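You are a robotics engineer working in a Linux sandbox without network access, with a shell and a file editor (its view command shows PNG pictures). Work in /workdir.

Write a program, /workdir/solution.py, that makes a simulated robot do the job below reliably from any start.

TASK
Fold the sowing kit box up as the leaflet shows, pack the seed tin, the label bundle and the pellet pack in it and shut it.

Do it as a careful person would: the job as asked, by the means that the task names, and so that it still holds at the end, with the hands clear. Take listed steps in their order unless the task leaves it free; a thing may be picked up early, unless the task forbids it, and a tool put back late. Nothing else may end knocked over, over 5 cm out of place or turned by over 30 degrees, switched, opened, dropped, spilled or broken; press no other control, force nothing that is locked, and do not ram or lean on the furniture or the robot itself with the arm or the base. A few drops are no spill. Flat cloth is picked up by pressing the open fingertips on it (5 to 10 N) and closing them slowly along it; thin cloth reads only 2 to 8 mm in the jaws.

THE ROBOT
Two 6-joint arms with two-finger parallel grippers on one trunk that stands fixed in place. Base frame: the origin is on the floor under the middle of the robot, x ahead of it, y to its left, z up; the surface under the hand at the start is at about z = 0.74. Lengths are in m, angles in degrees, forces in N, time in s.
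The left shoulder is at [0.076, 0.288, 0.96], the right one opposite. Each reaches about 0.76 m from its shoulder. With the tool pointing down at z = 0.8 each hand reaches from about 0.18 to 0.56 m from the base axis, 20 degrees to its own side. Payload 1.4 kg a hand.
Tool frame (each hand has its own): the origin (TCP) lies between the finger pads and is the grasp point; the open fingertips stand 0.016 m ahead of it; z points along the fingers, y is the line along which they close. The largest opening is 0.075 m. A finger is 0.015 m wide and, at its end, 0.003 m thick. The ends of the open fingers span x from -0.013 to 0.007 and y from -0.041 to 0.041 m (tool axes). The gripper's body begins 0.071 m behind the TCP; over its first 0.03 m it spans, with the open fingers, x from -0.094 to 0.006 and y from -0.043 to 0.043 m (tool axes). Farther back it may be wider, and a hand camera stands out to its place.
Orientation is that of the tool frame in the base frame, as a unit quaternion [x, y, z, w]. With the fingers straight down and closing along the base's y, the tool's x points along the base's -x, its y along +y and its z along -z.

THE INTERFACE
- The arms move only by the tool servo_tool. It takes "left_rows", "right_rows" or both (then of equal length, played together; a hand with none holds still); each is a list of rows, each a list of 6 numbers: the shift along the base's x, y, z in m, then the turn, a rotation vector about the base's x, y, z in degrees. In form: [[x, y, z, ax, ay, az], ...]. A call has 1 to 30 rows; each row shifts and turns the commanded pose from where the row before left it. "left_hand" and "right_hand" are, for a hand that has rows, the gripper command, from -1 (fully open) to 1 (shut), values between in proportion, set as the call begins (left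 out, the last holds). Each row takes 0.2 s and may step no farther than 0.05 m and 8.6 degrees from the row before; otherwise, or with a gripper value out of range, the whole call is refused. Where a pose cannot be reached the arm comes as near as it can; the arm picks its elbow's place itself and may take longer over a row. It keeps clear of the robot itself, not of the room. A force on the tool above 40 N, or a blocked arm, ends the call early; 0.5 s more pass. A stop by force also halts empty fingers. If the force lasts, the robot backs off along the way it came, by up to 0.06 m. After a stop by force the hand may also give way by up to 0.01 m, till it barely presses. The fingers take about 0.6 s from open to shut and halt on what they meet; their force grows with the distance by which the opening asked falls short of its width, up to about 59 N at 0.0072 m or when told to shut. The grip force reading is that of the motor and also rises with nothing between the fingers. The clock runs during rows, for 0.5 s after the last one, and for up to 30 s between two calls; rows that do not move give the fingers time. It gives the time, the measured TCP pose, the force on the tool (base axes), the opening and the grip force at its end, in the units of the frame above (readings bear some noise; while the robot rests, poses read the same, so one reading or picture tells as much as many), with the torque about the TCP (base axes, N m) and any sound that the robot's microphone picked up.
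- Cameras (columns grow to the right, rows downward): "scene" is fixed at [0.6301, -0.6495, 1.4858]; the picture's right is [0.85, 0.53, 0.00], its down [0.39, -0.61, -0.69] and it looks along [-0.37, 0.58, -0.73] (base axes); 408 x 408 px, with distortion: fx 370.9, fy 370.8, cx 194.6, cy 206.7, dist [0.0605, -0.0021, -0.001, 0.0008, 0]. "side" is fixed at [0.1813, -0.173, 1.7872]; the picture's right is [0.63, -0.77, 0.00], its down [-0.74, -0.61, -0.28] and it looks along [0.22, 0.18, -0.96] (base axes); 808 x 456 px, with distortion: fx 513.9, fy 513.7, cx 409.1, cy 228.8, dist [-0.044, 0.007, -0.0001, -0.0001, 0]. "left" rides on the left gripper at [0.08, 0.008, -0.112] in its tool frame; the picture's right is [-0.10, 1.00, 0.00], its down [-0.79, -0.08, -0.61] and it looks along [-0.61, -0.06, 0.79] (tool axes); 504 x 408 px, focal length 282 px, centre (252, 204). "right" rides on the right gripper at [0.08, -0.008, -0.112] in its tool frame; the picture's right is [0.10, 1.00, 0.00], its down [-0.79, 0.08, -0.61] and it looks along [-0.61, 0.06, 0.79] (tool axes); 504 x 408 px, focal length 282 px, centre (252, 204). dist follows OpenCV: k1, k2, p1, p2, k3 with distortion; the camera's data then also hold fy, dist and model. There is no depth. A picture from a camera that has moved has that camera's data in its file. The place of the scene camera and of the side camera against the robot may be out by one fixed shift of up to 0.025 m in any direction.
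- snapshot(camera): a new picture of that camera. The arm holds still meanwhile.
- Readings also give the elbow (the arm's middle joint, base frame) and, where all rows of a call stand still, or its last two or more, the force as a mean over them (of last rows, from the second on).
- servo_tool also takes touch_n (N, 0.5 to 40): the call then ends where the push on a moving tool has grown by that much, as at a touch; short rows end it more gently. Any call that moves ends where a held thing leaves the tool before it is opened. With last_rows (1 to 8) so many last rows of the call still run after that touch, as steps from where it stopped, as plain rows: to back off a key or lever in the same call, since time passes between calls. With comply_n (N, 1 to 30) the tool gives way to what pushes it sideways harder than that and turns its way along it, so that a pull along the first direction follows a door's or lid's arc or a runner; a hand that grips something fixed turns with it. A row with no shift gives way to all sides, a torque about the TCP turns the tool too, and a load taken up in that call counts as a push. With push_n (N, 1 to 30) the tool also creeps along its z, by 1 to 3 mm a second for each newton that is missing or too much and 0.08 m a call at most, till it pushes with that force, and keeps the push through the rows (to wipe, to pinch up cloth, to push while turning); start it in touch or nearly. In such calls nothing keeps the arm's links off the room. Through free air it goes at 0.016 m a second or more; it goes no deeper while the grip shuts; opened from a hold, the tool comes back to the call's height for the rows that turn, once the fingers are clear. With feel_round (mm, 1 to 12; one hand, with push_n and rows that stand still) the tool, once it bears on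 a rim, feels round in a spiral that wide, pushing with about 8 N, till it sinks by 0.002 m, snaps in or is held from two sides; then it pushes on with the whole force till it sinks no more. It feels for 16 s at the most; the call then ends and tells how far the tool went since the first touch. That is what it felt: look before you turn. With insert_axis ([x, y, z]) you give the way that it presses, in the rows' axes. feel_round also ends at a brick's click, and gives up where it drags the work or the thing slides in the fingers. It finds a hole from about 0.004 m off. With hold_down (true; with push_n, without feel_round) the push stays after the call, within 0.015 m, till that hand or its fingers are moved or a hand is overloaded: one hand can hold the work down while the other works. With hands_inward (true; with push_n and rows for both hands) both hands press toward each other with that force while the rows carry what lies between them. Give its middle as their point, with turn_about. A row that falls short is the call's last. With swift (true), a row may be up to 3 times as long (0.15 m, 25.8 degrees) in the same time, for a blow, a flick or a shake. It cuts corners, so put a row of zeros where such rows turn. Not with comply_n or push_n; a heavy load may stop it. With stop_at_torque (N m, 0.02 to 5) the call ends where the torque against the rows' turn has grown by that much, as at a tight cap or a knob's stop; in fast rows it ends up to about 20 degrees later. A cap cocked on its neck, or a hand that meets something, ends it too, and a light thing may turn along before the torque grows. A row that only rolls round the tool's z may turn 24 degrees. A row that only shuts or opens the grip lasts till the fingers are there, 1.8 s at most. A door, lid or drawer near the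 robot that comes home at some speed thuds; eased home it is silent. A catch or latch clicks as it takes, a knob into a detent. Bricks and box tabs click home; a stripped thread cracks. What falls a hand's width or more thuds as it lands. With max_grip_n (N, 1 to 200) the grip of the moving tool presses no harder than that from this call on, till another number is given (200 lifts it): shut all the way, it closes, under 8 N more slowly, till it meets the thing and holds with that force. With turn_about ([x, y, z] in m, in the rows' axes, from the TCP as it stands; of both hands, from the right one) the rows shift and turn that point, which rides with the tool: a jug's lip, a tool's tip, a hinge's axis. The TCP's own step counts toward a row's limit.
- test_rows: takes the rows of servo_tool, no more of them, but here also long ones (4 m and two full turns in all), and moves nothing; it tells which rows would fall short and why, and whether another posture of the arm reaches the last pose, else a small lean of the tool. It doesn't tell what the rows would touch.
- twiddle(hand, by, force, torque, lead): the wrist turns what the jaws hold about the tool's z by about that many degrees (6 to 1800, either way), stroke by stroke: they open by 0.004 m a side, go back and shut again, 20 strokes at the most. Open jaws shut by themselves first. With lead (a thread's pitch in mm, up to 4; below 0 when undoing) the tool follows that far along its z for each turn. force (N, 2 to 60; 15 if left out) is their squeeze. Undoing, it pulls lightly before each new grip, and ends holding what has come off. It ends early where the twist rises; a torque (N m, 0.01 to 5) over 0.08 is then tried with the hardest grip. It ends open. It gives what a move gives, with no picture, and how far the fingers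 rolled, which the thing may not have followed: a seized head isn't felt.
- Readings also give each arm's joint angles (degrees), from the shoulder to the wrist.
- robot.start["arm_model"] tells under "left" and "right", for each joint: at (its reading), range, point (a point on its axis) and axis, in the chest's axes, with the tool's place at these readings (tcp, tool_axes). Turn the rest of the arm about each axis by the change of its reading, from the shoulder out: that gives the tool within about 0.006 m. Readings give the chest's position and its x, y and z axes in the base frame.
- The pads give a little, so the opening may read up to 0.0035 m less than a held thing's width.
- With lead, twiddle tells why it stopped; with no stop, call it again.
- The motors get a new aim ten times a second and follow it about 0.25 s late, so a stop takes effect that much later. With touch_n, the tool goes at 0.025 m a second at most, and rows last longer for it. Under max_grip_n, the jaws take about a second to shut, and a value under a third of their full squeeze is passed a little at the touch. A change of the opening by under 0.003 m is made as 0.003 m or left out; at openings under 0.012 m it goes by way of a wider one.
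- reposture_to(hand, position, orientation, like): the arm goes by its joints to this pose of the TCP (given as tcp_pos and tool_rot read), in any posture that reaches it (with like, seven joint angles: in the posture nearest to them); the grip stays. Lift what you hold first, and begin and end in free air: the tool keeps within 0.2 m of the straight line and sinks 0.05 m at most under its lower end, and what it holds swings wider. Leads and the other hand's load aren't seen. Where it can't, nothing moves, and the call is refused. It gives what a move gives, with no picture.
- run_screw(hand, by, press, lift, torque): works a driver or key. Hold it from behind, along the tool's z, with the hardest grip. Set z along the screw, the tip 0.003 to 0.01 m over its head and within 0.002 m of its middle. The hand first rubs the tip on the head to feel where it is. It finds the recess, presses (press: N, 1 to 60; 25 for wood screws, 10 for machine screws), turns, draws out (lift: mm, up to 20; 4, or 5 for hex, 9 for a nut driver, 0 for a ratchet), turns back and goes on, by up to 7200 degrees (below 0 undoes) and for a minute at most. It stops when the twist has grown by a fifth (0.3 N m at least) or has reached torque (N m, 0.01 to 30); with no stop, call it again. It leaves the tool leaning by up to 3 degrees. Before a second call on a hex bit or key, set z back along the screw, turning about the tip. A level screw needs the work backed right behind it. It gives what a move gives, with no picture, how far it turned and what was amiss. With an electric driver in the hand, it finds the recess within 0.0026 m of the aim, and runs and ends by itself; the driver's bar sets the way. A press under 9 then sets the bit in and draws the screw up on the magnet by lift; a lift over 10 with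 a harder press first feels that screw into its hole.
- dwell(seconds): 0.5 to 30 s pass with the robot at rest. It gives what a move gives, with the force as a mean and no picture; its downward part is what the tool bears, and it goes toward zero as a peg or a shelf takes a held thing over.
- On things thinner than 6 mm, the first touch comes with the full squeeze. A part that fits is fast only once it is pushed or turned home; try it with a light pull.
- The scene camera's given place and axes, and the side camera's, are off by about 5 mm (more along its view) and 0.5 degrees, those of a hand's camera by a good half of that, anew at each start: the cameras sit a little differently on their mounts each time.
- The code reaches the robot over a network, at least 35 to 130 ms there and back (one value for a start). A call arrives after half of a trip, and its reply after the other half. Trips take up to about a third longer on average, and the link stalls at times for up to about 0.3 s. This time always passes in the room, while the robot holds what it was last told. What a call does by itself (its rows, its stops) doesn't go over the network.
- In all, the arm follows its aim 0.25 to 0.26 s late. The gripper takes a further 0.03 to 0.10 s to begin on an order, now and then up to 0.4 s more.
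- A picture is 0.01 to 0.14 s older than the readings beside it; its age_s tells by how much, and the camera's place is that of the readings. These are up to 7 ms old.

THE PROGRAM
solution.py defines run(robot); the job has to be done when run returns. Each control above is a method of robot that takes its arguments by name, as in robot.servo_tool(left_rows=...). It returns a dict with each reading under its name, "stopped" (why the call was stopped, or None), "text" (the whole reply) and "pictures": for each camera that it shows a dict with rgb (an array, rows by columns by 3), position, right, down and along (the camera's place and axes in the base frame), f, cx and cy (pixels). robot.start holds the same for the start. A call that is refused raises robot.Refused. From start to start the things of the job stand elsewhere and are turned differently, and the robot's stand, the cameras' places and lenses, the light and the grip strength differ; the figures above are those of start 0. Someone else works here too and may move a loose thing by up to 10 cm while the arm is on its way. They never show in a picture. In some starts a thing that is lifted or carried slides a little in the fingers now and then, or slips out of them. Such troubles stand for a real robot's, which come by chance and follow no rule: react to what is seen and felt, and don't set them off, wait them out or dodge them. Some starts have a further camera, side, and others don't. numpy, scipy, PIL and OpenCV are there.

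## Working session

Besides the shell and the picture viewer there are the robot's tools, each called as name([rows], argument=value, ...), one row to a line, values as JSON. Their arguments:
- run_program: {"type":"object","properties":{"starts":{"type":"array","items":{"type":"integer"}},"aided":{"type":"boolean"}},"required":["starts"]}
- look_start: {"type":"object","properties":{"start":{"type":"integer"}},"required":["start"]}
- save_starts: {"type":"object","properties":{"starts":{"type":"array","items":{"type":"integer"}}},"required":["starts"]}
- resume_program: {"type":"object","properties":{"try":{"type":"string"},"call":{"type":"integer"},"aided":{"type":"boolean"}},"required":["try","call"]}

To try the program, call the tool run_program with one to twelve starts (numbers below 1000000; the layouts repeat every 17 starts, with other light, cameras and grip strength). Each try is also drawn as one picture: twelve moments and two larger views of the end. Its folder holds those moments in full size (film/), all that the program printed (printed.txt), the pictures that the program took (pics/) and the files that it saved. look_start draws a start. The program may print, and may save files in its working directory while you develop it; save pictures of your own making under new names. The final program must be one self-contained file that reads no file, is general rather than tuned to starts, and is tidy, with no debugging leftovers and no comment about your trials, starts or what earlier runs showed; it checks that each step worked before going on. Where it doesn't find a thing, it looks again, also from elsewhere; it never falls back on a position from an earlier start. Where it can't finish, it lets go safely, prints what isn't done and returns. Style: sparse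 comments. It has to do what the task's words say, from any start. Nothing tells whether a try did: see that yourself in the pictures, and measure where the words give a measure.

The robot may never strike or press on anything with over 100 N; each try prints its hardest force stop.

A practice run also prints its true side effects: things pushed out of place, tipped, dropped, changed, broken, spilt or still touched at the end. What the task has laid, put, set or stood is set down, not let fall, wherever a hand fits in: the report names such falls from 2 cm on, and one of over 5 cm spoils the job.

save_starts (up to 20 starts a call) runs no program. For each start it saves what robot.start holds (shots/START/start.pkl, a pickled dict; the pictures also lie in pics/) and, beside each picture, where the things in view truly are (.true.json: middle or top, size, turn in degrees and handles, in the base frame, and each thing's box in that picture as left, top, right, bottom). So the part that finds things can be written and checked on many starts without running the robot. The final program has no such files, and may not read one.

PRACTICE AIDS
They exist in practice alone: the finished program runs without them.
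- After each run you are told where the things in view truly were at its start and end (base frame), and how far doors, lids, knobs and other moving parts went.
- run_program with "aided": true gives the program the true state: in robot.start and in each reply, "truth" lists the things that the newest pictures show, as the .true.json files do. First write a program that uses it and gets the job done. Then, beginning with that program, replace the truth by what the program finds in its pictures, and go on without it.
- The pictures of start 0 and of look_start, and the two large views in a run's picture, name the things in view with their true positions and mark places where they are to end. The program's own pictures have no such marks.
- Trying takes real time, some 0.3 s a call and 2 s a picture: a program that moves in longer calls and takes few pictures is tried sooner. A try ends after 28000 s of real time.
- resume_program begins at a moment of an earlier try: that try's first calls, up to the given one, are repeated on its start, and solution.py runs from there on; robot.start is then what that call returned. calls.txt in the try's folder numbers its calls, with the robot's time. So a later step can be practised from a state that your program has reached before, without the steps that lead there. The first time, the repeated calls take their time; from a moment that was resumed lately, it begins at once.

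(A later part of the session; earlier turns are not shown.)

```bash
cd /workdir && cat src/c_arms.py src/d_eyes.py
```

```text
class Trouble(Exception):
    pass


class Arms:
    """Both arms, moved along paths of true joint angles."""

    def __init__(self, robot):
        self.robot = robot
        self.reading = robot.start
        self.offset = {h: np.zeros(6) for h in HANDS}
        self.aim = {h: self.read(h) for h in HANDS}
        self.adrift = dict.fromkeys(HANDS, 0)
        self.fleeing = False

    def read(self, hand):
        return vec(*self.reading[hand + '_tcp_pos']), Rot.from_quat(self.reading[hand + '_tool_rot']).as_matrix()

    def width(self, hand):
        return self.reading[hand + '_width']

    def joints(self, hand):
        return ik(hand, *self.read(hand))[0] + self.offset[hand]

    def aimed(self, hand):
        return ik(hand, *self.aim[hand])[0] + self.offset[hand]

    def pose(self, hand):
        return fk(hand, self.joints(hand))

    def point(self, hand, point):
        p, R = self.pose(hand)
        return p + R @ point

    def spheres(self, hand):
        return arm_spheres(hand, self.joints(hand), self.width(hand))

    def force(self, hand, point):
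        """The force that the hand puts on what it touches, from how far the joints give."""
        q = self.joints(hand)
        weight = 1 / vec(0.5, 0.5, 0.5, 0.07, 0.07, 0.07)
        torque = STIFFNESS * np.radians(self.aimed(hand) - q)
        return np.linalg.lstsq(jacobian(hand, q, point) * weight[:, None], weight * torque, rcond=None)[0]

    def run(self, paths, widths=None, step=0.03, turn=6.0, carry=False, **options):
        """Plays the paths together. Card that slips from between the fingers is no reason to stop."""
        at = dict(self.aim)
        rows, knots = {h: [] for h in paths}, []
        for i in range(max(len(path) for path in paths.values())):
            moves = {}
            for h, path in paths.items():
                p, R = fk(h, path[min(i, len(path) - 1)] - self.offset[h])
                moves[h] = np.r_[p - at[h][0], rotvec(R @ at[h][1].T)]
                at[h] = p, R
            size = max(max(np.linalg.norm(m[:3]) / step, np.linalg.norm(m[3:]) / turn) for m in moves.values())
            n = max(int(np.ceil(size - 1e-6)), 1)
            knots += [i] * n
            for h, m in moves.items():
                rows[h] += [(m / n).tolist()] * n
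        grips = {h + '_hand': float(np.clip(1 - 2 * w / WIDE, -1, 1)) for h, w in (widths or {}).items()}
        for first in range(0, len(knots), 30):
            self.reading = self.robot.servo_tool(**{h + '_rows': r[first:first + 30] for h, r in rows.items()}, **grips, **options)
            stop = self.reading['stopped']
            if stop:
                done = knots[first + int((re.findall(r'row (\d+)', stop) or [1])[0]) - 1]
                rest = {h: paths[h][min(done, len(paths[h]) - 1):] if h in paths else [self.aimed(h)] for h in HANDS}
                self.aim, self.adrift = {h: self.read(h) for h in HANDS}, dict.fromkeys(HANDS, 0)
                if carry or 'left the tool' not in stop:
                    raise Trouble(stop)
                return self.run(rest, widths, step, turn, **options)
            for h in paths:
                short = ''.join(str(v) for k, v in self.reading.items() if k.startswith(h + ' hand out'))
                self.adrift[h] += sum(float(m) + float(d) / 500 for m, d in re.findall(r'by ([\d.]+) m and ([\d.]+) deg', short))
        self.aim = at
        if max(self.adrift[h] for h in paths) > 0.015 and not self.fleeing:
            raise Trouble('an arm fell short of its way')

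    def rehome(self, hand, q):
        """Goes to a posture by an absolute order, after which the aim is known exactly again."""
        p, R = fk(hand, q - self.offset[hand])
        self.reading = self.robot.reposture_to(hand=hand, position=p.tolist(), orientation=Rot.from_matrix(R).as_quat().tolist())
        self.aim[hand], self.adrift[hand] = self.read(hand) if self.reading['stopped'] else (p, R), 0

    def move(self, hand, path, width=None, **options):
        self.run({hand: np.atleast_2d(path)}, None if width is None else {hand: width}, **options)

    def jaws(self, hand, width, force=200, wait=4):
        """Opens or shuts the jaws where the hand is and waits till they rest."""
        self.move(hand, [self.aimed(hand)] * wait, width, max_grip_n=force)
        for _ in range(5):
            before = self.width(hand)
            self.move(hand, [self.aimed(hand)])
            if abs(self.width(hand) - before) < 0.0007:
                break
        return self.width(hand)

    def settle(self, hand, where, R, point, tolerance=0.0012):
        """Brings a point of the tool to a place in free air and returns the aim's lead."""
        lead = np.zeros(3)
        for _ in range(5):
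            self.move(hand, solve(hand, where + lead, R, point), step=0.015)
            error = where - self.point(hand, point)
            if np.linalg.norm(error * (1, 1, 0.4)) < tolerance:
                break
            lead += 0.6 * error
        return lead


def solve(hand, where, R, point, force=None):
    """Joint angles that put a point of the tool somewhere, and press there with a force."""
    q = ik(hand, where - apply(R, point), R)[0]
    return q if force is None else q + np.degrees(apply(jacobian(hand, q, point), force) / STIFFNESS)


def most_press(hand, q, point):
    """The hardest push down that keeps the aim near enough to the tool for the arm not to count as blocked."""
    J = jacobian(hand, q, point)
    return 0.085 / np.linalg.norm((J * (J[..., 2] / STIFFNESS)[..., None]).sum(-2), axis=-1)


def pressing(hand, where, R, point, press, push=0):
    press = np.minimum(press, most_press(hand, solve(hand, where, R, point), point))
    return solve(hand, where, R, point, push - press[..., None] * EZ)


FINGERTIPS = vec((0.0062, -0.0391, 0.0145), (0.0062, 0.0391, 0.0145))
RIG_SPREAD = np.tile([0.5, 0.5, 0.5, 2.5, 2.5, 2.5, 3, 3, 3, 0.35, 0.35, 0.35], 2)
PLAY = vec(0.2, 0.12, 0.1, 0.17, 0.3, 0.25)


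def sample(image, uv):
    at = (uv.reshape(len(uv), -1, 2) - 0.5).astype('f4')
    return cv2.remap(image, at, None, cv2.INTER_LINEAR).reshape(uv.shape[:-1] + image.shape[2:])


def outline_points(step=0.006):
    """For each panel: points along its edges with their outward directions, and points all over it."""
    marks = {}
    for name, (_, _, _, outline) in PANELS.items():
        rows = []
        for a, b in zip(outline, np.roll(outline, -1, 0)):
            out = unit(vec(b[1] - a[1], a[0] - b[0]))
            out *= np.sign(out @ (a - outline.mean(0)))
            n = int(np.linalg.norm(b - a) / step)
            rows += [(*(a + (b - a) * (k + 0.5) / n), 0, *out, 0) for k in range(n)]
        rows = np.array(rows)
        tabs = (rows[:, 1] < -0.177) & (np.abs(np.abs(rows[:, 0]) - 0.046) < 0.02)
        inner = grid(*[np.linspace(lo, hi, 2 * int((hi - lo) / 0.013) + 3)[1::2] for lo, hi in zip(outline.min(0), outline.max(0))]).T
        hull = ConvexHull(outline).equations
        inner = inner[(inner @ hull[:, :2].T + hull[:, 2] < -0.002).all(1)]
        marks[name] = rows[~tabs, :3], rows[~tabs, 3:], np.c_[inner, np.full(len(inner), CARD / 2)], hull
    return marks


MARKS = outline_points()


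def family(name):
    """A panel and all that hang on it."""
    return [name] + [n for child, panel in PANELS.items() if panel[0] == name for n in family(child)]


def blocked(box, eye, points, names=PANELS, ahead=0.0):
    """Whether these panels cross each line of sight more than so far ahead of its point."""
    rays = points - eye
    limit = 1 - ahead / np.linalg.norm(rays, axis=1)
    hit = np.zeros(len(points), bool)
    for name in names:
        R, t = box.frames()[name]
        origin, local, hull = (eye - t) @ R, rays @ R, MARKS[name][3]
        along = (CARD / 2 - origin[2]) / (local[:, 2] + 1e-12)
        crossing = origin[:2] + along[:, None] * local[:, :2]
        hit |= (along < limit) & (along > 0) & ((crossing @ hull[:, :2].T + hull[:, 2]).max(1) < 0)
    return hit


class View:
    """A picture from a hand's camera. Colours are judged against the grey of the gripper in it."""

    def __init__(self, hand, picture, mount, width):
        self.hand, self.f, self.centre = hand, picture['f'], vec(picture['cx'], picture['cy'])
        tool = camera_axes(picture) @ mount[1].T
        self.joints = ik(hand, picture['position'] - tool @ mount[0], tool)[0]
        self.play = np.zeros(6)
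        rgb = np.asarray(picture['rgb'], 'f4') + 3
        self.place, self.axes = mount
        self.free = np.ones(rgb.shape[:2], 'f4')
        shape = hand_points(hand, round(width, 3))
        shape = shape[(shape[:, 0] < 0.009) & (shape[:, 2] > -0.09)]
        for part in (shape[(shape[:, 1] * s >= 0) & (shape[:, 2] > -0.06)] for s in (-1, 1)):
            cv2.fillConvexPoly(self.free, cv2.convexHull(self.project(part).astype('i4')), 0)
        rail = self.project(shape[shape[:, 2] < -0.06] * (1, 1.1, 1))
        cv2.fillConvexPoly(self.free, cv2.convexHull(rail.astype('i4')), 0)
        grey = np.median(rgb[cv2.erode(1 - self.free, np.ones((25, 25))) > 0], axis=0)
        self.free = cv2.erode(self.free, np.ones((13, 13)))
        self.rgb = rgb / grey
        red, green, blue = np.moveaxis(np.log(cv2.GaussianBlur(self.rgb, (0, 0), 0.7)), 2, 0)
        self.light, self.warm, self.green = green, red - blue, 2 * green - red - blue
        self.table = (self.warm < -0.03) & (self.light > -0.1) & (rgb[..., 2] < 250) & (self.free > 0)
        brown = (self.warm > np.where(rgb[..., 0] > 250, 0.08, 0.2)) & (self.green < 0.3) & (red - green < 0.45)
        self.card = (brown * self.free - self.table).astype('f4')

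    def project(self, points):
        p = (points - self.place) @ self.axes
        return p[..., :2] / np.maximum(p[..., 2:], 0.01) * self.f + self.centre

    def rays(self, uv):
        return np.c_[(uv - self.centre) / self.f, np.ones(len(uv))] @ self.axes.T

    def ground(self, uv, z):
        rays = self.rays(uv)
        return self.place + rays * (z - self.place[2]) / np.minimum(rays[:, 2:], -0.01)

    def slope(self, points, normals):
        """How the picture of each point moves along a normal as the point moves."""
        depth = (points - self.place) @ self.axes[:, 2]
        along = ((self.project(points) - self.centre) * normals).sum(1)
        return np.c_[self.f * normals, -along] @ self.axes.T / depth[:, None]

    def edges(self, box, names):
        """The visible edge points of these panels: places, pixels, normals, panels, and which have no card beyond."""
        parts = []
        for name in names:
            (R, t), (points, out, _, _) = box.frames()[name], MARKS[name]
            points, along = points @ R.T + t, np.c_[-out[:, 1], out[:, 0], out[:, 2]] @ R.T
            parts.append((points, along, out @ R.T, np.tile(R[:, 2], (len(out), 1)), np.full(len(out), name, object)))
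        points, along, out, up, owner = map(np.concatenate, zip(*parts))
        normals = unit((self.project(points + 0.001 * along) - self.project(points))[:, ::-1] * (1, -1) + 1e-9)
        slope = self.slope(points, normals)
        sign = np.sign((slope * out).sum(1, keepdims=True))
        normals, slope = normals * sign, slope * sign
        points = points + CARD * up * ((slope * up).sum(1, keepdims=True) > 0)
        uv = self.project(points)
        seen = (sample(self.free, uv) > 0.9) & ~blocked(box, self.place, points, ahead=0.008)
        beyond = points + 3.5 * slope / (slope * slope).sum(1, keepdims=True)
        return points[seen], uv[seen], normals[seen], owner[seen], ~blocked(box, self.place, beyond[seen], ahead=-1)

    def rims(self, box, names, reach):
        """Where card meets table near these panels' outline: places, how they move the picture, misses in pixels, panels."""
        points, uv, normals, owner, outer = self.edges(box, names)
        if not outer.any():
            return np.zeros((0, 3)), np.zeros((0, 3)), np.zeros(0), owner[:0]
        points, uv, normals, owner = points[outer], uv[outer], normals[outer], owner[outer]
        steps = np.arange(-reach - 2.5, reach + 2.6, 0.5)
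        line = uv[:, None] + steps[:, None] * normals[:, None]
        card, warm = sample(self.card, line), sample(self.warm, line)
        drop = warm[:, 3:-7] - warm[:, 7:-3]
        strength = np.where((card[:, :-10] > 0.5) & (card[:, 10:] < -0.5), drop * (1 - 0.4 * (steps[5:-5] / reach) ** 2), 0)
        i, k = np.arange(len(uv)), np.clip(strength.argmax(1), 1, strength.shape[1] - 2)
        a, b, c = drop[i, k - 1], drop[i, k], drop[i, k + 1]
        miss = steps[k + 5] + 0.5 * np.clip(0.5 * (a - c) / np.minimum(a - 2 * b + c, -1e-6), -1, 1)
        found = strength[i, k] > 0.1
        return points[found], self.slope(points[found], normals[found]), miss[found], owner[found]


def camera_axes(picture):
    return Rot.from_matrix(np.c_[picture['right'], picture['down'], picture['along']]).as_matrix()


def turning(axis, point):
    """The twist of a turn by one degree."""
    return np.radians(np.r_[axis, np.cross(point, axis)])


class Eyes:
    """The hand cameras. The rig holds, for each arm, the errors of its six joints and of its camera's mount."""

    def __init__(self, arms):
        self.arms, self.mounts = arms, {}
        self.rig, self.known, self.certainty = np.zeros(24), np.zeros(24), np.diag(RIG_SPREAD ** -2.0)
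        for hand in HANDS:
            (p, R), picture = arms.read(hand), arms.reading['pictures'][hand]
            self.mounts[hand] = (picture['position'] - p) @ R, R.T @ camera_axes(picture)

    @staticmethod
    def part(hand):
        return slice(0, 12) if hand == 'left' else slice(12, 24)

    def take(self, hand):
        picture = self.arms.robot.snapshot(camera=hand)['pictures'][hand]
        view = View(hand, picture, self.mounts[hand], self.arms.width(hand))
        self.place(view)
        return view

    def place(self, view):
        """Sets the camera's true pose and returns the twists of the rig's errors."""
        error, (place, axes) = self.rig[self.part(view.hand)], self.mounts[view.hand]
        p, R, points, joints = chain(view.hand, view.joints + error[:6] + view.play)
        view.place = p + R @ (place + error[6:9] / 1000)
        view.axes = R @ Rot.from_rotvec(error[9:], degrees=True).as_matrix() @ axes
        return np.array([*map(turning, joints, points), *np.c_[0 * R, R.T / 1000], *[turning(a, view.place) for a in R.T]])

    def sight_fingers(self, views):
        """Corrects a camera's mount by where it shows the open fingertips."""
        view, part = views[0], self.part(views[0].hand)
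        place, axes = view.place, view.axes = self.mounts[view.hand]
        light = np.max([v.rgb.max(2) for v in views], axis=0)
        for tip, (u, v) in zip(FINGERTIPS, view.project(FINGERTIPS).astype(int)):
            window = cv2.resize(light[v - 22:v + 22, u - 22:u + 22], None, fx=4, fy=4)
            dark, bright = np.percentile(window[-30:], 15), np.median(window[:20])
            labels = cv2.connectedComponents((window < (dark + bright) / 2).astype('u1'))[1]
            rows, columns = np.nonzero(labels == np.bincount(labels[-1], labels[-1] > 0).argmax())
            if bright > 1.4 * dark and rows.min() > 0:
                top = rows < rows.min() + 12
                seen = vec(u - 22, v - 22) + (vec(columns[top].mean(), rows[top].mean()) + 0.5) / 4
                slope, J = view.slope(np.tile(tip, (2, 1)), np.eye(2)), np.zeros((2, 24))
                J[:, part.start + 6:part.stop] = -np.c_[slope / 1000, np.radians(np.cross(tip - place, slope))]
                self.certainty += J.T @ J
                self.rig = self.known = self.rig + np.linalg.solve(self.certainty, J.T @ (seen - view.project(tip) - J @ self.rig))
        self.place(view)

    def locate(self, views, box, reach, turn, step=0.012):
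        """The pose near a guess at which the box best covers the card that is seen, and how well it does."""
        spots = grid(np.arange(-0.16, 0.17, 0.02), np.arange(-0.21, 0.35, 0.02), [0]).T
        inner = np.vstack([MARKS[n][2][::2] @ R.T + t for n, (R, t) in box.frames().items()])
        spots = box.world(spots[cdist(spots[:, :2], box.local(inner)[:, :2]).min(1) < 0.035])
        points = np.vstack([inner, spots])
        labels = [np.r_[np.ones(len(inner)), -1.0 * ~blocked(box, v.place, spots, ahead=-1)] for v in views]
        shifts = grid(*[np.arange(-r, r + step / 2, step) for r in np.broadcast_to(reach, 2)], [0]).T
        best = -np.inf, box
        for yaw in box.yaw + np.arange(-turn, turn + 1, 500 * step):
            moved = Box(box.x, box.y, yaw).world(box.local(points)) + shifts[:, None]
            scores = sum(sample(v.card, v.project(moved)) @ label for v, label in zip(views, labels))
            x, y, _ = shifts[np.argmax(scores)]
            best = max(best, (scores.max(), Box(box.x + x, box.y + y, wrap(yaw), box.angles)), key=lambda b: b[0])
        return best[1], best[0] / len(points)

    def fit(self, views, box, reaches, creases=(), names=PANELS, calibrate=False):
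        """Fits the box's pose, these creases (name -> spread), the joints' play and maybe the rig to the card's outline."""
        creases, start = dict(creases), box
        first = 3 + len(creases)
        spread = np.r_[0.05, 0.05, 15, list(creases.values()), np.ones(24), np.tile(PLAY, len(views))]
        prior = np.diag(spread ** -2.0)
        prior[first:first + 24, first:first + 24] = self.certainty * (1 if calibrate else 1e6)
        x = np.r_[np.zeros(first), (self.rig - self.known) * calibrate, np.ravel([v.play for v in views])]
        for reach in reaches:
            rows, misses = [], []
            for i, view in enumerate(views):
                twists = self.place(view)
                points, slope, miss, owner = view.rims(box, names, reach)
                moments, J = np.c_[np.cross(points, slope), slope], np.zeros((len(miss), len(x)))
                J[:, :3] = np.c_[slope[:, :2], moments @ turning(EZ, vec(box.x, box.y, 0))]
                for k, name in enumerate(creases):
                    J[:, 3 + k] = moments @ turning(*box.hinge(name)[::-1]) * np.isin(owner, family(name))
                J[:, first:first + 24][:, self.part(view.hand)] = -moments @ twists.T
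                J[:, first + 24 + 6 * i:][:, :6] = -moments @ twists[:6].T
                rows.append(J)
                misses.append(miss)
            J, miss, step = np.vstack(rows), np.concatenate(misses), np.zeros(len(x))
            for scale in np.geomspace(reach, max(reach / 6, 0.6), 5):
                weight = 1 / (1 + ((miss - J @ step) / scale) ** 2) / max(scale, 0.8) ** 2
                certainty = J.T @ (J * weight[:, None]) + prior
                step = np.linalg.solve(certainty, J.T @ (weight * miss) - prior @ x)
            x += step
            box = Box(start.x + x[0], start.y + x[1], start.yaw + x[2], start.angles)
            box = box.bent({n: start.angles[n] + a for n, a in zip(creases, x[3:])})
            self.rig = self.known + x[first:first + 24] if calibrate else self.rig
            for view, play in zip(views, x[first + 24:].reshape(-1, 6)):
                view.play = play.copy()
                self.place(view)
        return box, np.linalg.inv(certainty)[first:first + 24, first:first + 24]

    def calibrate(self, views, box):
        """Finds the arms' errors from views of the flat blank, taking them in one by one."""
        for n in range(1, len(views) + 1):
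            box, _ = self.fit(views[:n], box, (32, 20, 12, 6), calibrate=True)
        box, spread = self.fit(views, box, (4, 3, 2), calibrate=True)
        self.known, self.certainty = self.rig, np.linalg.inv(spread)
        self.arms.offset = {h: self.rig[self.part(h)][:6] for h in HANDS}
        return box
```

```bash
cd /workdir && cat src/e_job.py && sed -n 1,200p src/f_two.py
```

```text
PARK = {'left': vec(15, 0, 100, 60, 0, 0), 'right': vec(-15, 0, 100, 60, 0, 0)}
FRONT = ['front wall', 'wall top', 'inner wall']
NOSE = vec(0.0015, 0, TIP)
CORNERS = np.array([NOSE + (x, y, 0) for x in (-0.0055, 0.0055) for y in (-0.003, 0.003)])


def astride(out, roll, lean, flip):
    """Tool axes with the jaws across a crease: rolled about it and leant along it."""
    along = np.cross(out, EZ)
    z = -EZ * cosd(lean) + along * sind(lean)
    return rot(along, roll) @ np.c_[np.cross(flip * out, z), flip * out, z]


def leaning(azimuth, tilt, spin):
    """Tool axes with the fingers down and the hand leant toward an azimuth."""
    return rot(EZ, azimuth) @ rot(EY, tilt) @ rot(EZ, spin - azimuth) @ DOWN


def upright_axes():
    R = leaning(*grid(range(0, 360, 45), (0, 15, 30, 42), range(0, 360, 30)))
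    return R[np.unique(np.round(R.reshape(-1, 9), 3) + 0.0, axis=0, return_index=True)[1]]


UPRIGHT = upright_axes()
LOWEST = CORNERS[np.argmin(UPRIGHT[:, 2] @ CORNERS.T, axis=1)]


def low_corner(R):
    return 0.0015 + np.clip(-R[2, 0] * 0.05, -0.0055, 0.0055)


def moved(hand, q, shift):
    """Joint angles with the tool shifted, or raised at the shoulder where that is out of reach."""
    p, R = fk(hand, q)
    there, margin = ik(hand, p + shift, R)
    return there if margin > 1 else np.clip(q + vec(0, -150, 0, 0, 0, 0) * shift[2], *LIMITS.T)


def worth(room):
    """The first millimetres of room count most, and with none it cannot be done."""
    return np.where(room > 0, 20 * np.tanh(np.maximum(room, 0) / 9), -np.inf)


class Job:
    def __init__(self, robot):
        self.arms = Arms(robot)
        self.box = None
        self.holder = None
        self.leaflet = None
        self.items = {}

    def rooms(self, hand, q, width, slabs=(), tip=0.012):
        """How much room each posture leaves to the trunk, the table, the leaflet and the things, in steps of 2 mm."""
        p, R = fk(hand, q)
        spheres = arm_spheres(hand, q, width)
        gap = np.minimum(trunk_gap(spheres), (spheres[..., 18:, 2] - spheres[..., 18:, 3]).min(-1) - TABLE)
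        shape = hand_points(hand, round(width, 3))
        shape = shape[shape[:, 2] < TIP - tip]
        points = p[..., None, :] + shape @ np.swapaxes(R, -1, -2)
        gap = np.minimum(gap, ((points[..., 2] - TABLE) / np.clip((TIP - shape[:, 2]) / 0.1, 0.12, 1)).min(-1))
        gap = np.minimum(gap, self.leaflet.gap(spheres))
        slabs = list(slabs) + [item.slab() for item in self.items.values()]
        return 500 * np.minimum(gap, 3 * (slab_gap(points, slabs) - 0.002))

    def room(self, hand, q, width, slabs=(), other=None, tip=0.012):
        other = self.arms.spheres(OTHER[hand]) if other is None else other
        return min(self.rooms(hand, q, width, slabs, tip).min(), 500 * sphere_gap(arm_spheres(hand, q, width), other).min())

    def choose(self, options, what):
        """The option with most room. Each is (cost, hand, joints, margin, keywords for room, result)."""
        best, result = -np.inf, None
        for cost, hand, q, margin, keywords, value in sorted(options, key=lambda o: o[0] - min(o[3], 20)):
            if min(margin, 20) - cost <= best or margin < 2:
                continue
            room = min(margin, 20, self.room(hand, q, **keywords))
            if room > 0 and room - cost > best:
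                best, result = room - cost, value
        if result is None:
            raise Trouble(f'no way to reach {what}')
        return result

    def travel(self, hand, goal, width=None):
        """Through free air to the joint angles of the goal."""
        arms = self.arms
        start = arms.aimed(hand)
        opening = max(arms.width(hand), width or 0)

        aside = 0.07 * SIDE[hand] * EY
        vias = [[], [PARK[hand]]] + [[moved(hand, goal, aside + (x, 0, 0.03))] for x in (0, -0.05, 0.05)]
        best = None
        for height, via in itertools.product((0, 0.04, 0.08, 0.14), vias):
            knots = [start, moved(hand, start, height * EZ), *via, moved(hand, goal, height * EZ), goal]
            path = np.vstack([np.linspace(a, b, int(np.abs(b - a).max() / 5) + 2)[1:] for a, b in zip(knots, knots[1:])])
            room = min(self.room(hand, path, opening, self.box.slabs(), tip=-0.1), 12)
            if best is None or room - 0.03 * len(path) > best[0]:
                best = room - 0.03 * len(path), path, room
            if room == 12:
                break
        ends = self.room(hand, vec(start, goal), opening, self.box.slabs(), tip=-0.1)
        if best[2] < min(ends, 0) - 1:
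            raise Trouble(f'no free way for the {hand} hand')
        arms.move(hand, best[1], width, step=0.045, turn=8, max_grip_n=200)

    def park(self, hand):
        if np.abs(self.arms.aimed(hand) - PARK[hand]).max() > 3:
            self.travel(hand, PARK[hand])
        if self.arms.adrift[hand]:
            self.arms.rehome(hand, PARK[hand])

    def stances(self, hand, spots, states, press):
        """Ways to press on the card with shut fingers, the best first: quality, joints, place, axes and corner."""
        places = self.box.world(np.c_[spots, np.full(len(spots), CARD)])
        q, margin = ik(hand, places[:, None] - apply(UPRIGHT, LOWEST), UPRIGHT)
        spot, i = np.nonzero(margin > 7)
        q = q[spot, i]
        room = np.minimum(np.minimum(margin[spot, i] - 4, 20), self.rooms(hand, q, 0, raised(states)))
        quality = room - 0.3 * spot - 8 * (1 + UPRIGHT[i, 2, 2]) - np.maximum(press - most_press(hand, q, LOWEST[i]), 0)
        best = np.argsort(np.where(room > 3, -quality, np.inf))[:min((room > 3).sum(), 300)]
        return quality[best], q[best], places[spot[best]], UPRIGHT[i[best]], LOWEST[i[best]]

    def pair(self, works, spots, states, press, push, what):
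        """The best way for one hand to work while the other holds against its push.
        Works are (room, cost, hand, joints, aimed joints, width, result)."""
        best, result, holds = -np.inf, None, {}
        for room, cost, hand, q, aims, width, value in sorted(works, key=lambda w: w[1] - worth(w[0]))[:120]:
            other = OTHER[hand]
            if worth(room) - cost <= best:
                break
            if other not in holds:
                quality, joints, *stance = self.stances(other, spots, states, press)
                aimed = pressing(other, *stance, press, -0.65 * push * (1, 1, 0))
                holds[other] = np.minimum(quality, joint_room(aimed) + 4), arm_spheres(other, joints, 0), arm_spheres(other, aimed, 0), stance
            quality, spheres, aimed, (places, R, corners) = holds[other]
            middle = fk(hand, q)[0].mean(0)
            twist = np.abs(np.cross(middle - places, push)[:, 2])
            crossed = np.maximum(SIDE[hand] * (places[:, 1] - middle[1]) + 0.04, 0)
            merit = 0.4 * quality - 240 * np.maximum(twist - 0.25, 0) ** 2 - 100 * crossed - 8 - cost
            k = np.flatnonzero(worth(room) + merit > best)
            if len(k):
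                way = np.vstack([q, *[moved(hand, q[n], 0.06 * EZ) for n in (0, len(q) // 2)]])
                gap = np.minimum(sphere_gap(arm_spheres(hand, way, width), spheres[k]).min(0) - 0.012,
                                 sphere_gap(arm_spheres(hand, aims, width), aimed[k]).min(0) + 0.002)
                total = worth(np.minimum(500 * gap, room)) + merit[k]
                if total.max() > best:
                    best, i = total.max(), k[np.argmax(total)]
                    result = value, (other, places[i], R[i], corners[i], press), best
        if result is None:
            raise Trouble(f'no way to reach {what} with both hands')
        return result

    def hold(self, hand, place, R, point, press):
        arms = self.arms
        self.travel(hand, solve(hand, place + 0.07 * EZ, R, point), 0)
        lead = arms.settle(hand, place + 0.008 * EZ, R, point, 0.003)
        arms.move(hand, solve(hand, place + lead, R, point, -3 * EZ), step=0.004)
        place = np.r_[arms.point(hand, point)[:2], place[2]]
        arms.move(hand, pressing(hand, place, R, point, press), step=0.012)
        self.holder = hand, place, R, point, press
        self.held_at = arms.point(hand, point)

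    def let_go(self):
        if not self.holder:
            return
        hand, place, R, point, _ = self.holder
        self.holder = None
        place = np.r_[self.arms.point(hand, point)[:2], place[2]]
        self.arms.move(hand, [solve(hand, place + h * EZ, R, point) for h in (0, 0.02, 0.07)], step=0.02)

    def slid(self):
        hand, _, _, point, _ = self.holder
        return (self.arms.point(hand, point) - self.held_at) * (1, 1, 0)

    def bear(self, hand, path, push, width=None, share=0.65, **options):
        """Moves the working hand while the holding one takes up its push."""
        other, place, R, corner, press = self.holder
        paths = {hand: path, other: [pressing(other, place, R, corner, press, -share * push * (1, 1, 0))]}
        self.arms.run(paths, None if width is None else {hand: width}, **{'step': 0.012, **options})

    def follow(self, hand, places, R, point, forces, widths=None, limit=14, stride=0.008, **options):
        """Leads a point of the tool along places on the box, a stride ahead of where it has got to."""
        arms = self.arms
        way = np.r_[0, np.cumsum(np.linalg.norm(np.diff(places, axis=0), axis=1))]
        lead, felt, goal, stuck = np.zeros(6), forces[0], 0, 0
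        for _ in range(int(2 * way[-1] / stride) + 6):
            aim = solve(hand, places[goal] + self.slid(), R[goal], point[goal], forces[goal]) + lead
            self.bear(hand, [aim], felt, None if widths is None else widths[goal], **options)
            here, felt = arms.point(hand, point[goal]) - self.slid(), arms.force(hand, point[goal])
            at = np.argmin(np.linalg.norm(places - here, axis=1))
            say('      err', goal, at, fmt((places[goal] - here) @ self.box.axes * 1e3, 0), 'slid', fmt(self.slid() @ self.box.axes * 1e3, 0), 'ff', fmt(forces[goal] @ self.box.axes), 'felt', fmt(felt @ self.box.axes))
            stuck += np.linalg.norm(felt) > limit or -felt[2] > most_press(hand, arms.joints(hand), point[goal]) - 1
            if way[at] > way[-1] - 0.0015 or stuck > 1:
                break
            if not stuck:
                lead += 0.75 * (solve(hand, places[goal] + self.slid(), R[goal], point[goal]) - arms.joints(hand))
                goal = min(np.searchsorted(way, way[at] + stride), len(way) - 1)
        return at

    def touching(self, box, name, spot, R, shape):
        """Where the tool must be to touch the outer face of a panel with its nose over a spot; and the point that touches."""
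        _, crease, out, outline = PANELS[name]
        axes, t = box.frames()[name]
        local = axes.T @ R
        p = np.r_[spot, 0] - local @ shape[0]
        points = p[:, None] + shape @ np.swapaxes(local, 1, 2)
        over = ((points[..., :2] > outline.min(0) - 0.007) & (points[..., :2] < outline.max(0) + 0.007)).all(-1)
        depth = np.where(over, points[..., 2], -1)
        p[:, 2] -= depth.max(1)
        weight = np.exp((depth - depth.max(1, keepdims=True)) / 0.0005)
        return p @ axes.T + t, (weight @ shape) / weight.sum(1, keepdims=True)

    def pushing(self, box, creases, place):
        """The force at a place that holds these creases as the box has them."""
        levers = [np.cross(axis, place - point) for point, axis in map(box.hinge, creases)]
        moments = [self.box.spring(n, box.angles[n]) for n in creases]
        return np.linalg.lstsq(np.r_[levers, 0.006 * np.eye(3)], np.r_[moments, 0, 0, 0], rcond=None)[0]

    def take_hold(self, stance, hand, q, width):
        """Keeps the present hold where it leaves room for the other hand's path, else takes the new one."""
        if self.holder:
            here = self.box.local(self.holder[1])
            near = sphere_gap(arm_spheres(hand, q, width), self.arms.spheres(self.holder[0])).min() < 0.025
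            if self.holder[0] == hand or near or np.linalg.norm(here - self.box.local(stance[1])) > 0.03:
                self.let_go()
        if not self.holder:
            self.park(hand)
            self.hold(*stance)

    def push(self, name, states, spot, creases, spots, press=20):
        """Pushes a panel through these states with shut fingers."""
        box, arms = self.box, self.arms
        angles = vec(*[s.angles[name] for s in states])
        way = box.hinge(name)[1][2]
        turns = (0, 0.45, 0.8) if abs(way) > 0.5 else (0,)
        azimuth, tilt, spin, turn = grid(range(0, 360, 45), (0, 15, 30, 42), range(0, 360, 30), turns)
        shape, works = finger_points(0), []
        for hand in HANDS:
            keep = np.arange(len(spin))
            score = np.full(len(spin), 20.0)
            cost = 0.08 * tilt
            joints = np.zeros((len(spin), 6, 6))
            for k, n in enumerate(np.linspace(0, len(states) - 1, 6).round().astype(int)):
                R = leaning(azimuth[keep], tilt[keep], spin[keep] + way * turn[keep] * angles[n])
                p, point = self.touching(states[n], name, spot, R, shape)
                joints[keep, k], margin = ik(hand, p, R)
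                ok = margin > 4
                keep, margin, point = keep[ok], margin[ok], point[ok]
                room = self.rooms(hand, joints[keep, k], 0, states[n].slabs([name]), tip=-1)
                score[keep] = np.minimum(score[keep], np.minimum(margin, room))
                stand_off = apply(R[ok], point - NOSE) @ states[n].frames()[name][0][:, 2]
                cost[keep] += (140 if k < 4 else 50) * np.maximum(stand_off - 0.008, 0)
                keep = keep[score[keep] > 2]
            works += [(score[i], cost[i], hand, joints[i], joints[i], 0, (hand, i)) for i in keep]
        middle = states[len(states) // 2]
        place = middle.frames()[name][0] @ np.r_[spot, 0] + middle.frames()[name][1]
        (hand, i), stance, _ = self.pair(works, spots, states[::len(states) // 4], press, self.pushing(middle, creases, place), 'the ' + name)
        say(name, hand, azimuth[i], tilt[i], spin[i], turn[i], 'hold', stance[0], fmt(box.local(stance[1]) * 1e3), fmt(-stance[2][:, 2], 2))
        R = leaning(azimuth[i], tilt[i], spin[i] + way * turn[i] * angles)
        p, point = map(np.concatenate, zip(*[self.touching(s, name, spot, r[None], shape) for s, r in zip(states, R)]))
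        places = p + apply(R, point)
        say('   contact', fmt(np.linalg.norm(point - NOSE, axis=1)[::6] * 1e3, 0), fmt([1e3 * (r @ (c - NOSE)) @ s.frames()[name][0][:, 2] for r, c, s in zip(R, point, states)][::6], 0))
        forces = [0.8 * self.pushing(s, creases, c) for s, c in zip(states, places)]
        self.take_hold(stance, hand, ik(hand, p, R)[0], 0)
        start = places[0] - 0.016 * states[0].frames()[name][0][:, 2]
        self.travel(hand, solve(hand, start + 0.05 * EZ, R[0], point[0]), 0)
        arms.move(hand, solve(hand, start, R[0], point[0]), step=0.015)
        self.follow(hand, places, R, point, forces)
        back = np.flatnonzero(angles > rest_after(angles[-1]) - 35)[::-4]
        path = [solve(hand, places[k], R[k], point[k]) for k in back]
        last = back[-1]
        arms.move(hand, path + [solve(hand, places[last] + 0.05 * EZ, R[last], point[last])], step=0.02)

    def fold_ear(self, name, bend, spots):
        box = self.box
        side, crease, out, _ = PANELS[name]
        spot = vec(np.sign(crease[0]) * 0.099, crease[1] + 0.044 * out[1])
        states = [box.bent({name: a, side: np.interp(a, (0, 40, 150), (box.angles[side], min(box.angles[side], 81), min(box.angles[side], 81) - 4))}) for a in np.linspace(box.angles[name], bend, 49)]
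        self.push(name, states, spot, [name], spots)
        self.box = box.bent({name: rest_after(bend)})

    def right_side(self, name, spots):
        box = self.box
        states = [box.bent({name: a}) for a in np.linspace(box.angles[name], 92, 13)]
        self.push(name, states, vec(np.sign(PANELS[name][1][0]) * 0.118, 0), [name], spots)

    def astride_works(self, out, states, places, rolls, points, widths, forces, skip, cost=0.0):
        """The ways to lead a finger along places with the jaws across a crease."""
        works = []
        for hand, flip, lean in itertools.product(HANDS, (1, -1), range(-40, 41, 10)):
            R, point = self.astride_tool(out, rolls, points, flip, lean)
            q, margin = ik(hand, places - apply(R, point), R)
            if margin.min() > 3:
                aims = solve(hand, places, R, point, forces)
                room = min(self.rooms(hand, a, w, s.slabs(skip)) for a, w, s in zip(q, widths, states))
                room = min(room, margin.min(), joint_room(aims).min() + 4, 500 * trunk_gap(arm_spheres(hand, aims, WIDE)).min() + 4, 20)
                works.append((room, 0.15 * abs(lean) + cost, hand, q, aims, np.mean(widths), (hand, flip, lean, q)))
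        return works

    def astride_tool(self, out, rolls, points, flip, lean):
        corner = low_corner(self.box.axes @ astride(out, 0, lean, flip))
        return self.box.axes @ astride(out, rolls, lean, flip), points * (1, flip, 1) + corner * EX

    def edge_path(self, name, states, spot, rolls, widths, bites):
        """How the outer finger carries a flap by its edge through these states, its tip so far below that edge."""
        _, crease, out, _ = PANELS[name]
        frames = [s.frames()[name] for s in states]
        edge = crease + spot * np.cross(out, EZ) + reach_of(name) * out - CARD / 2 * EZ
        edges, radial = vec(*[t + R @ edge for R, t in frames]), vec(*[R @ out for R, _ in frames])
        slope = wrap(np.degrees(np.arctan2(radial[:, 2], radial @ self.box.axes @ out)) - 90) + 90
```

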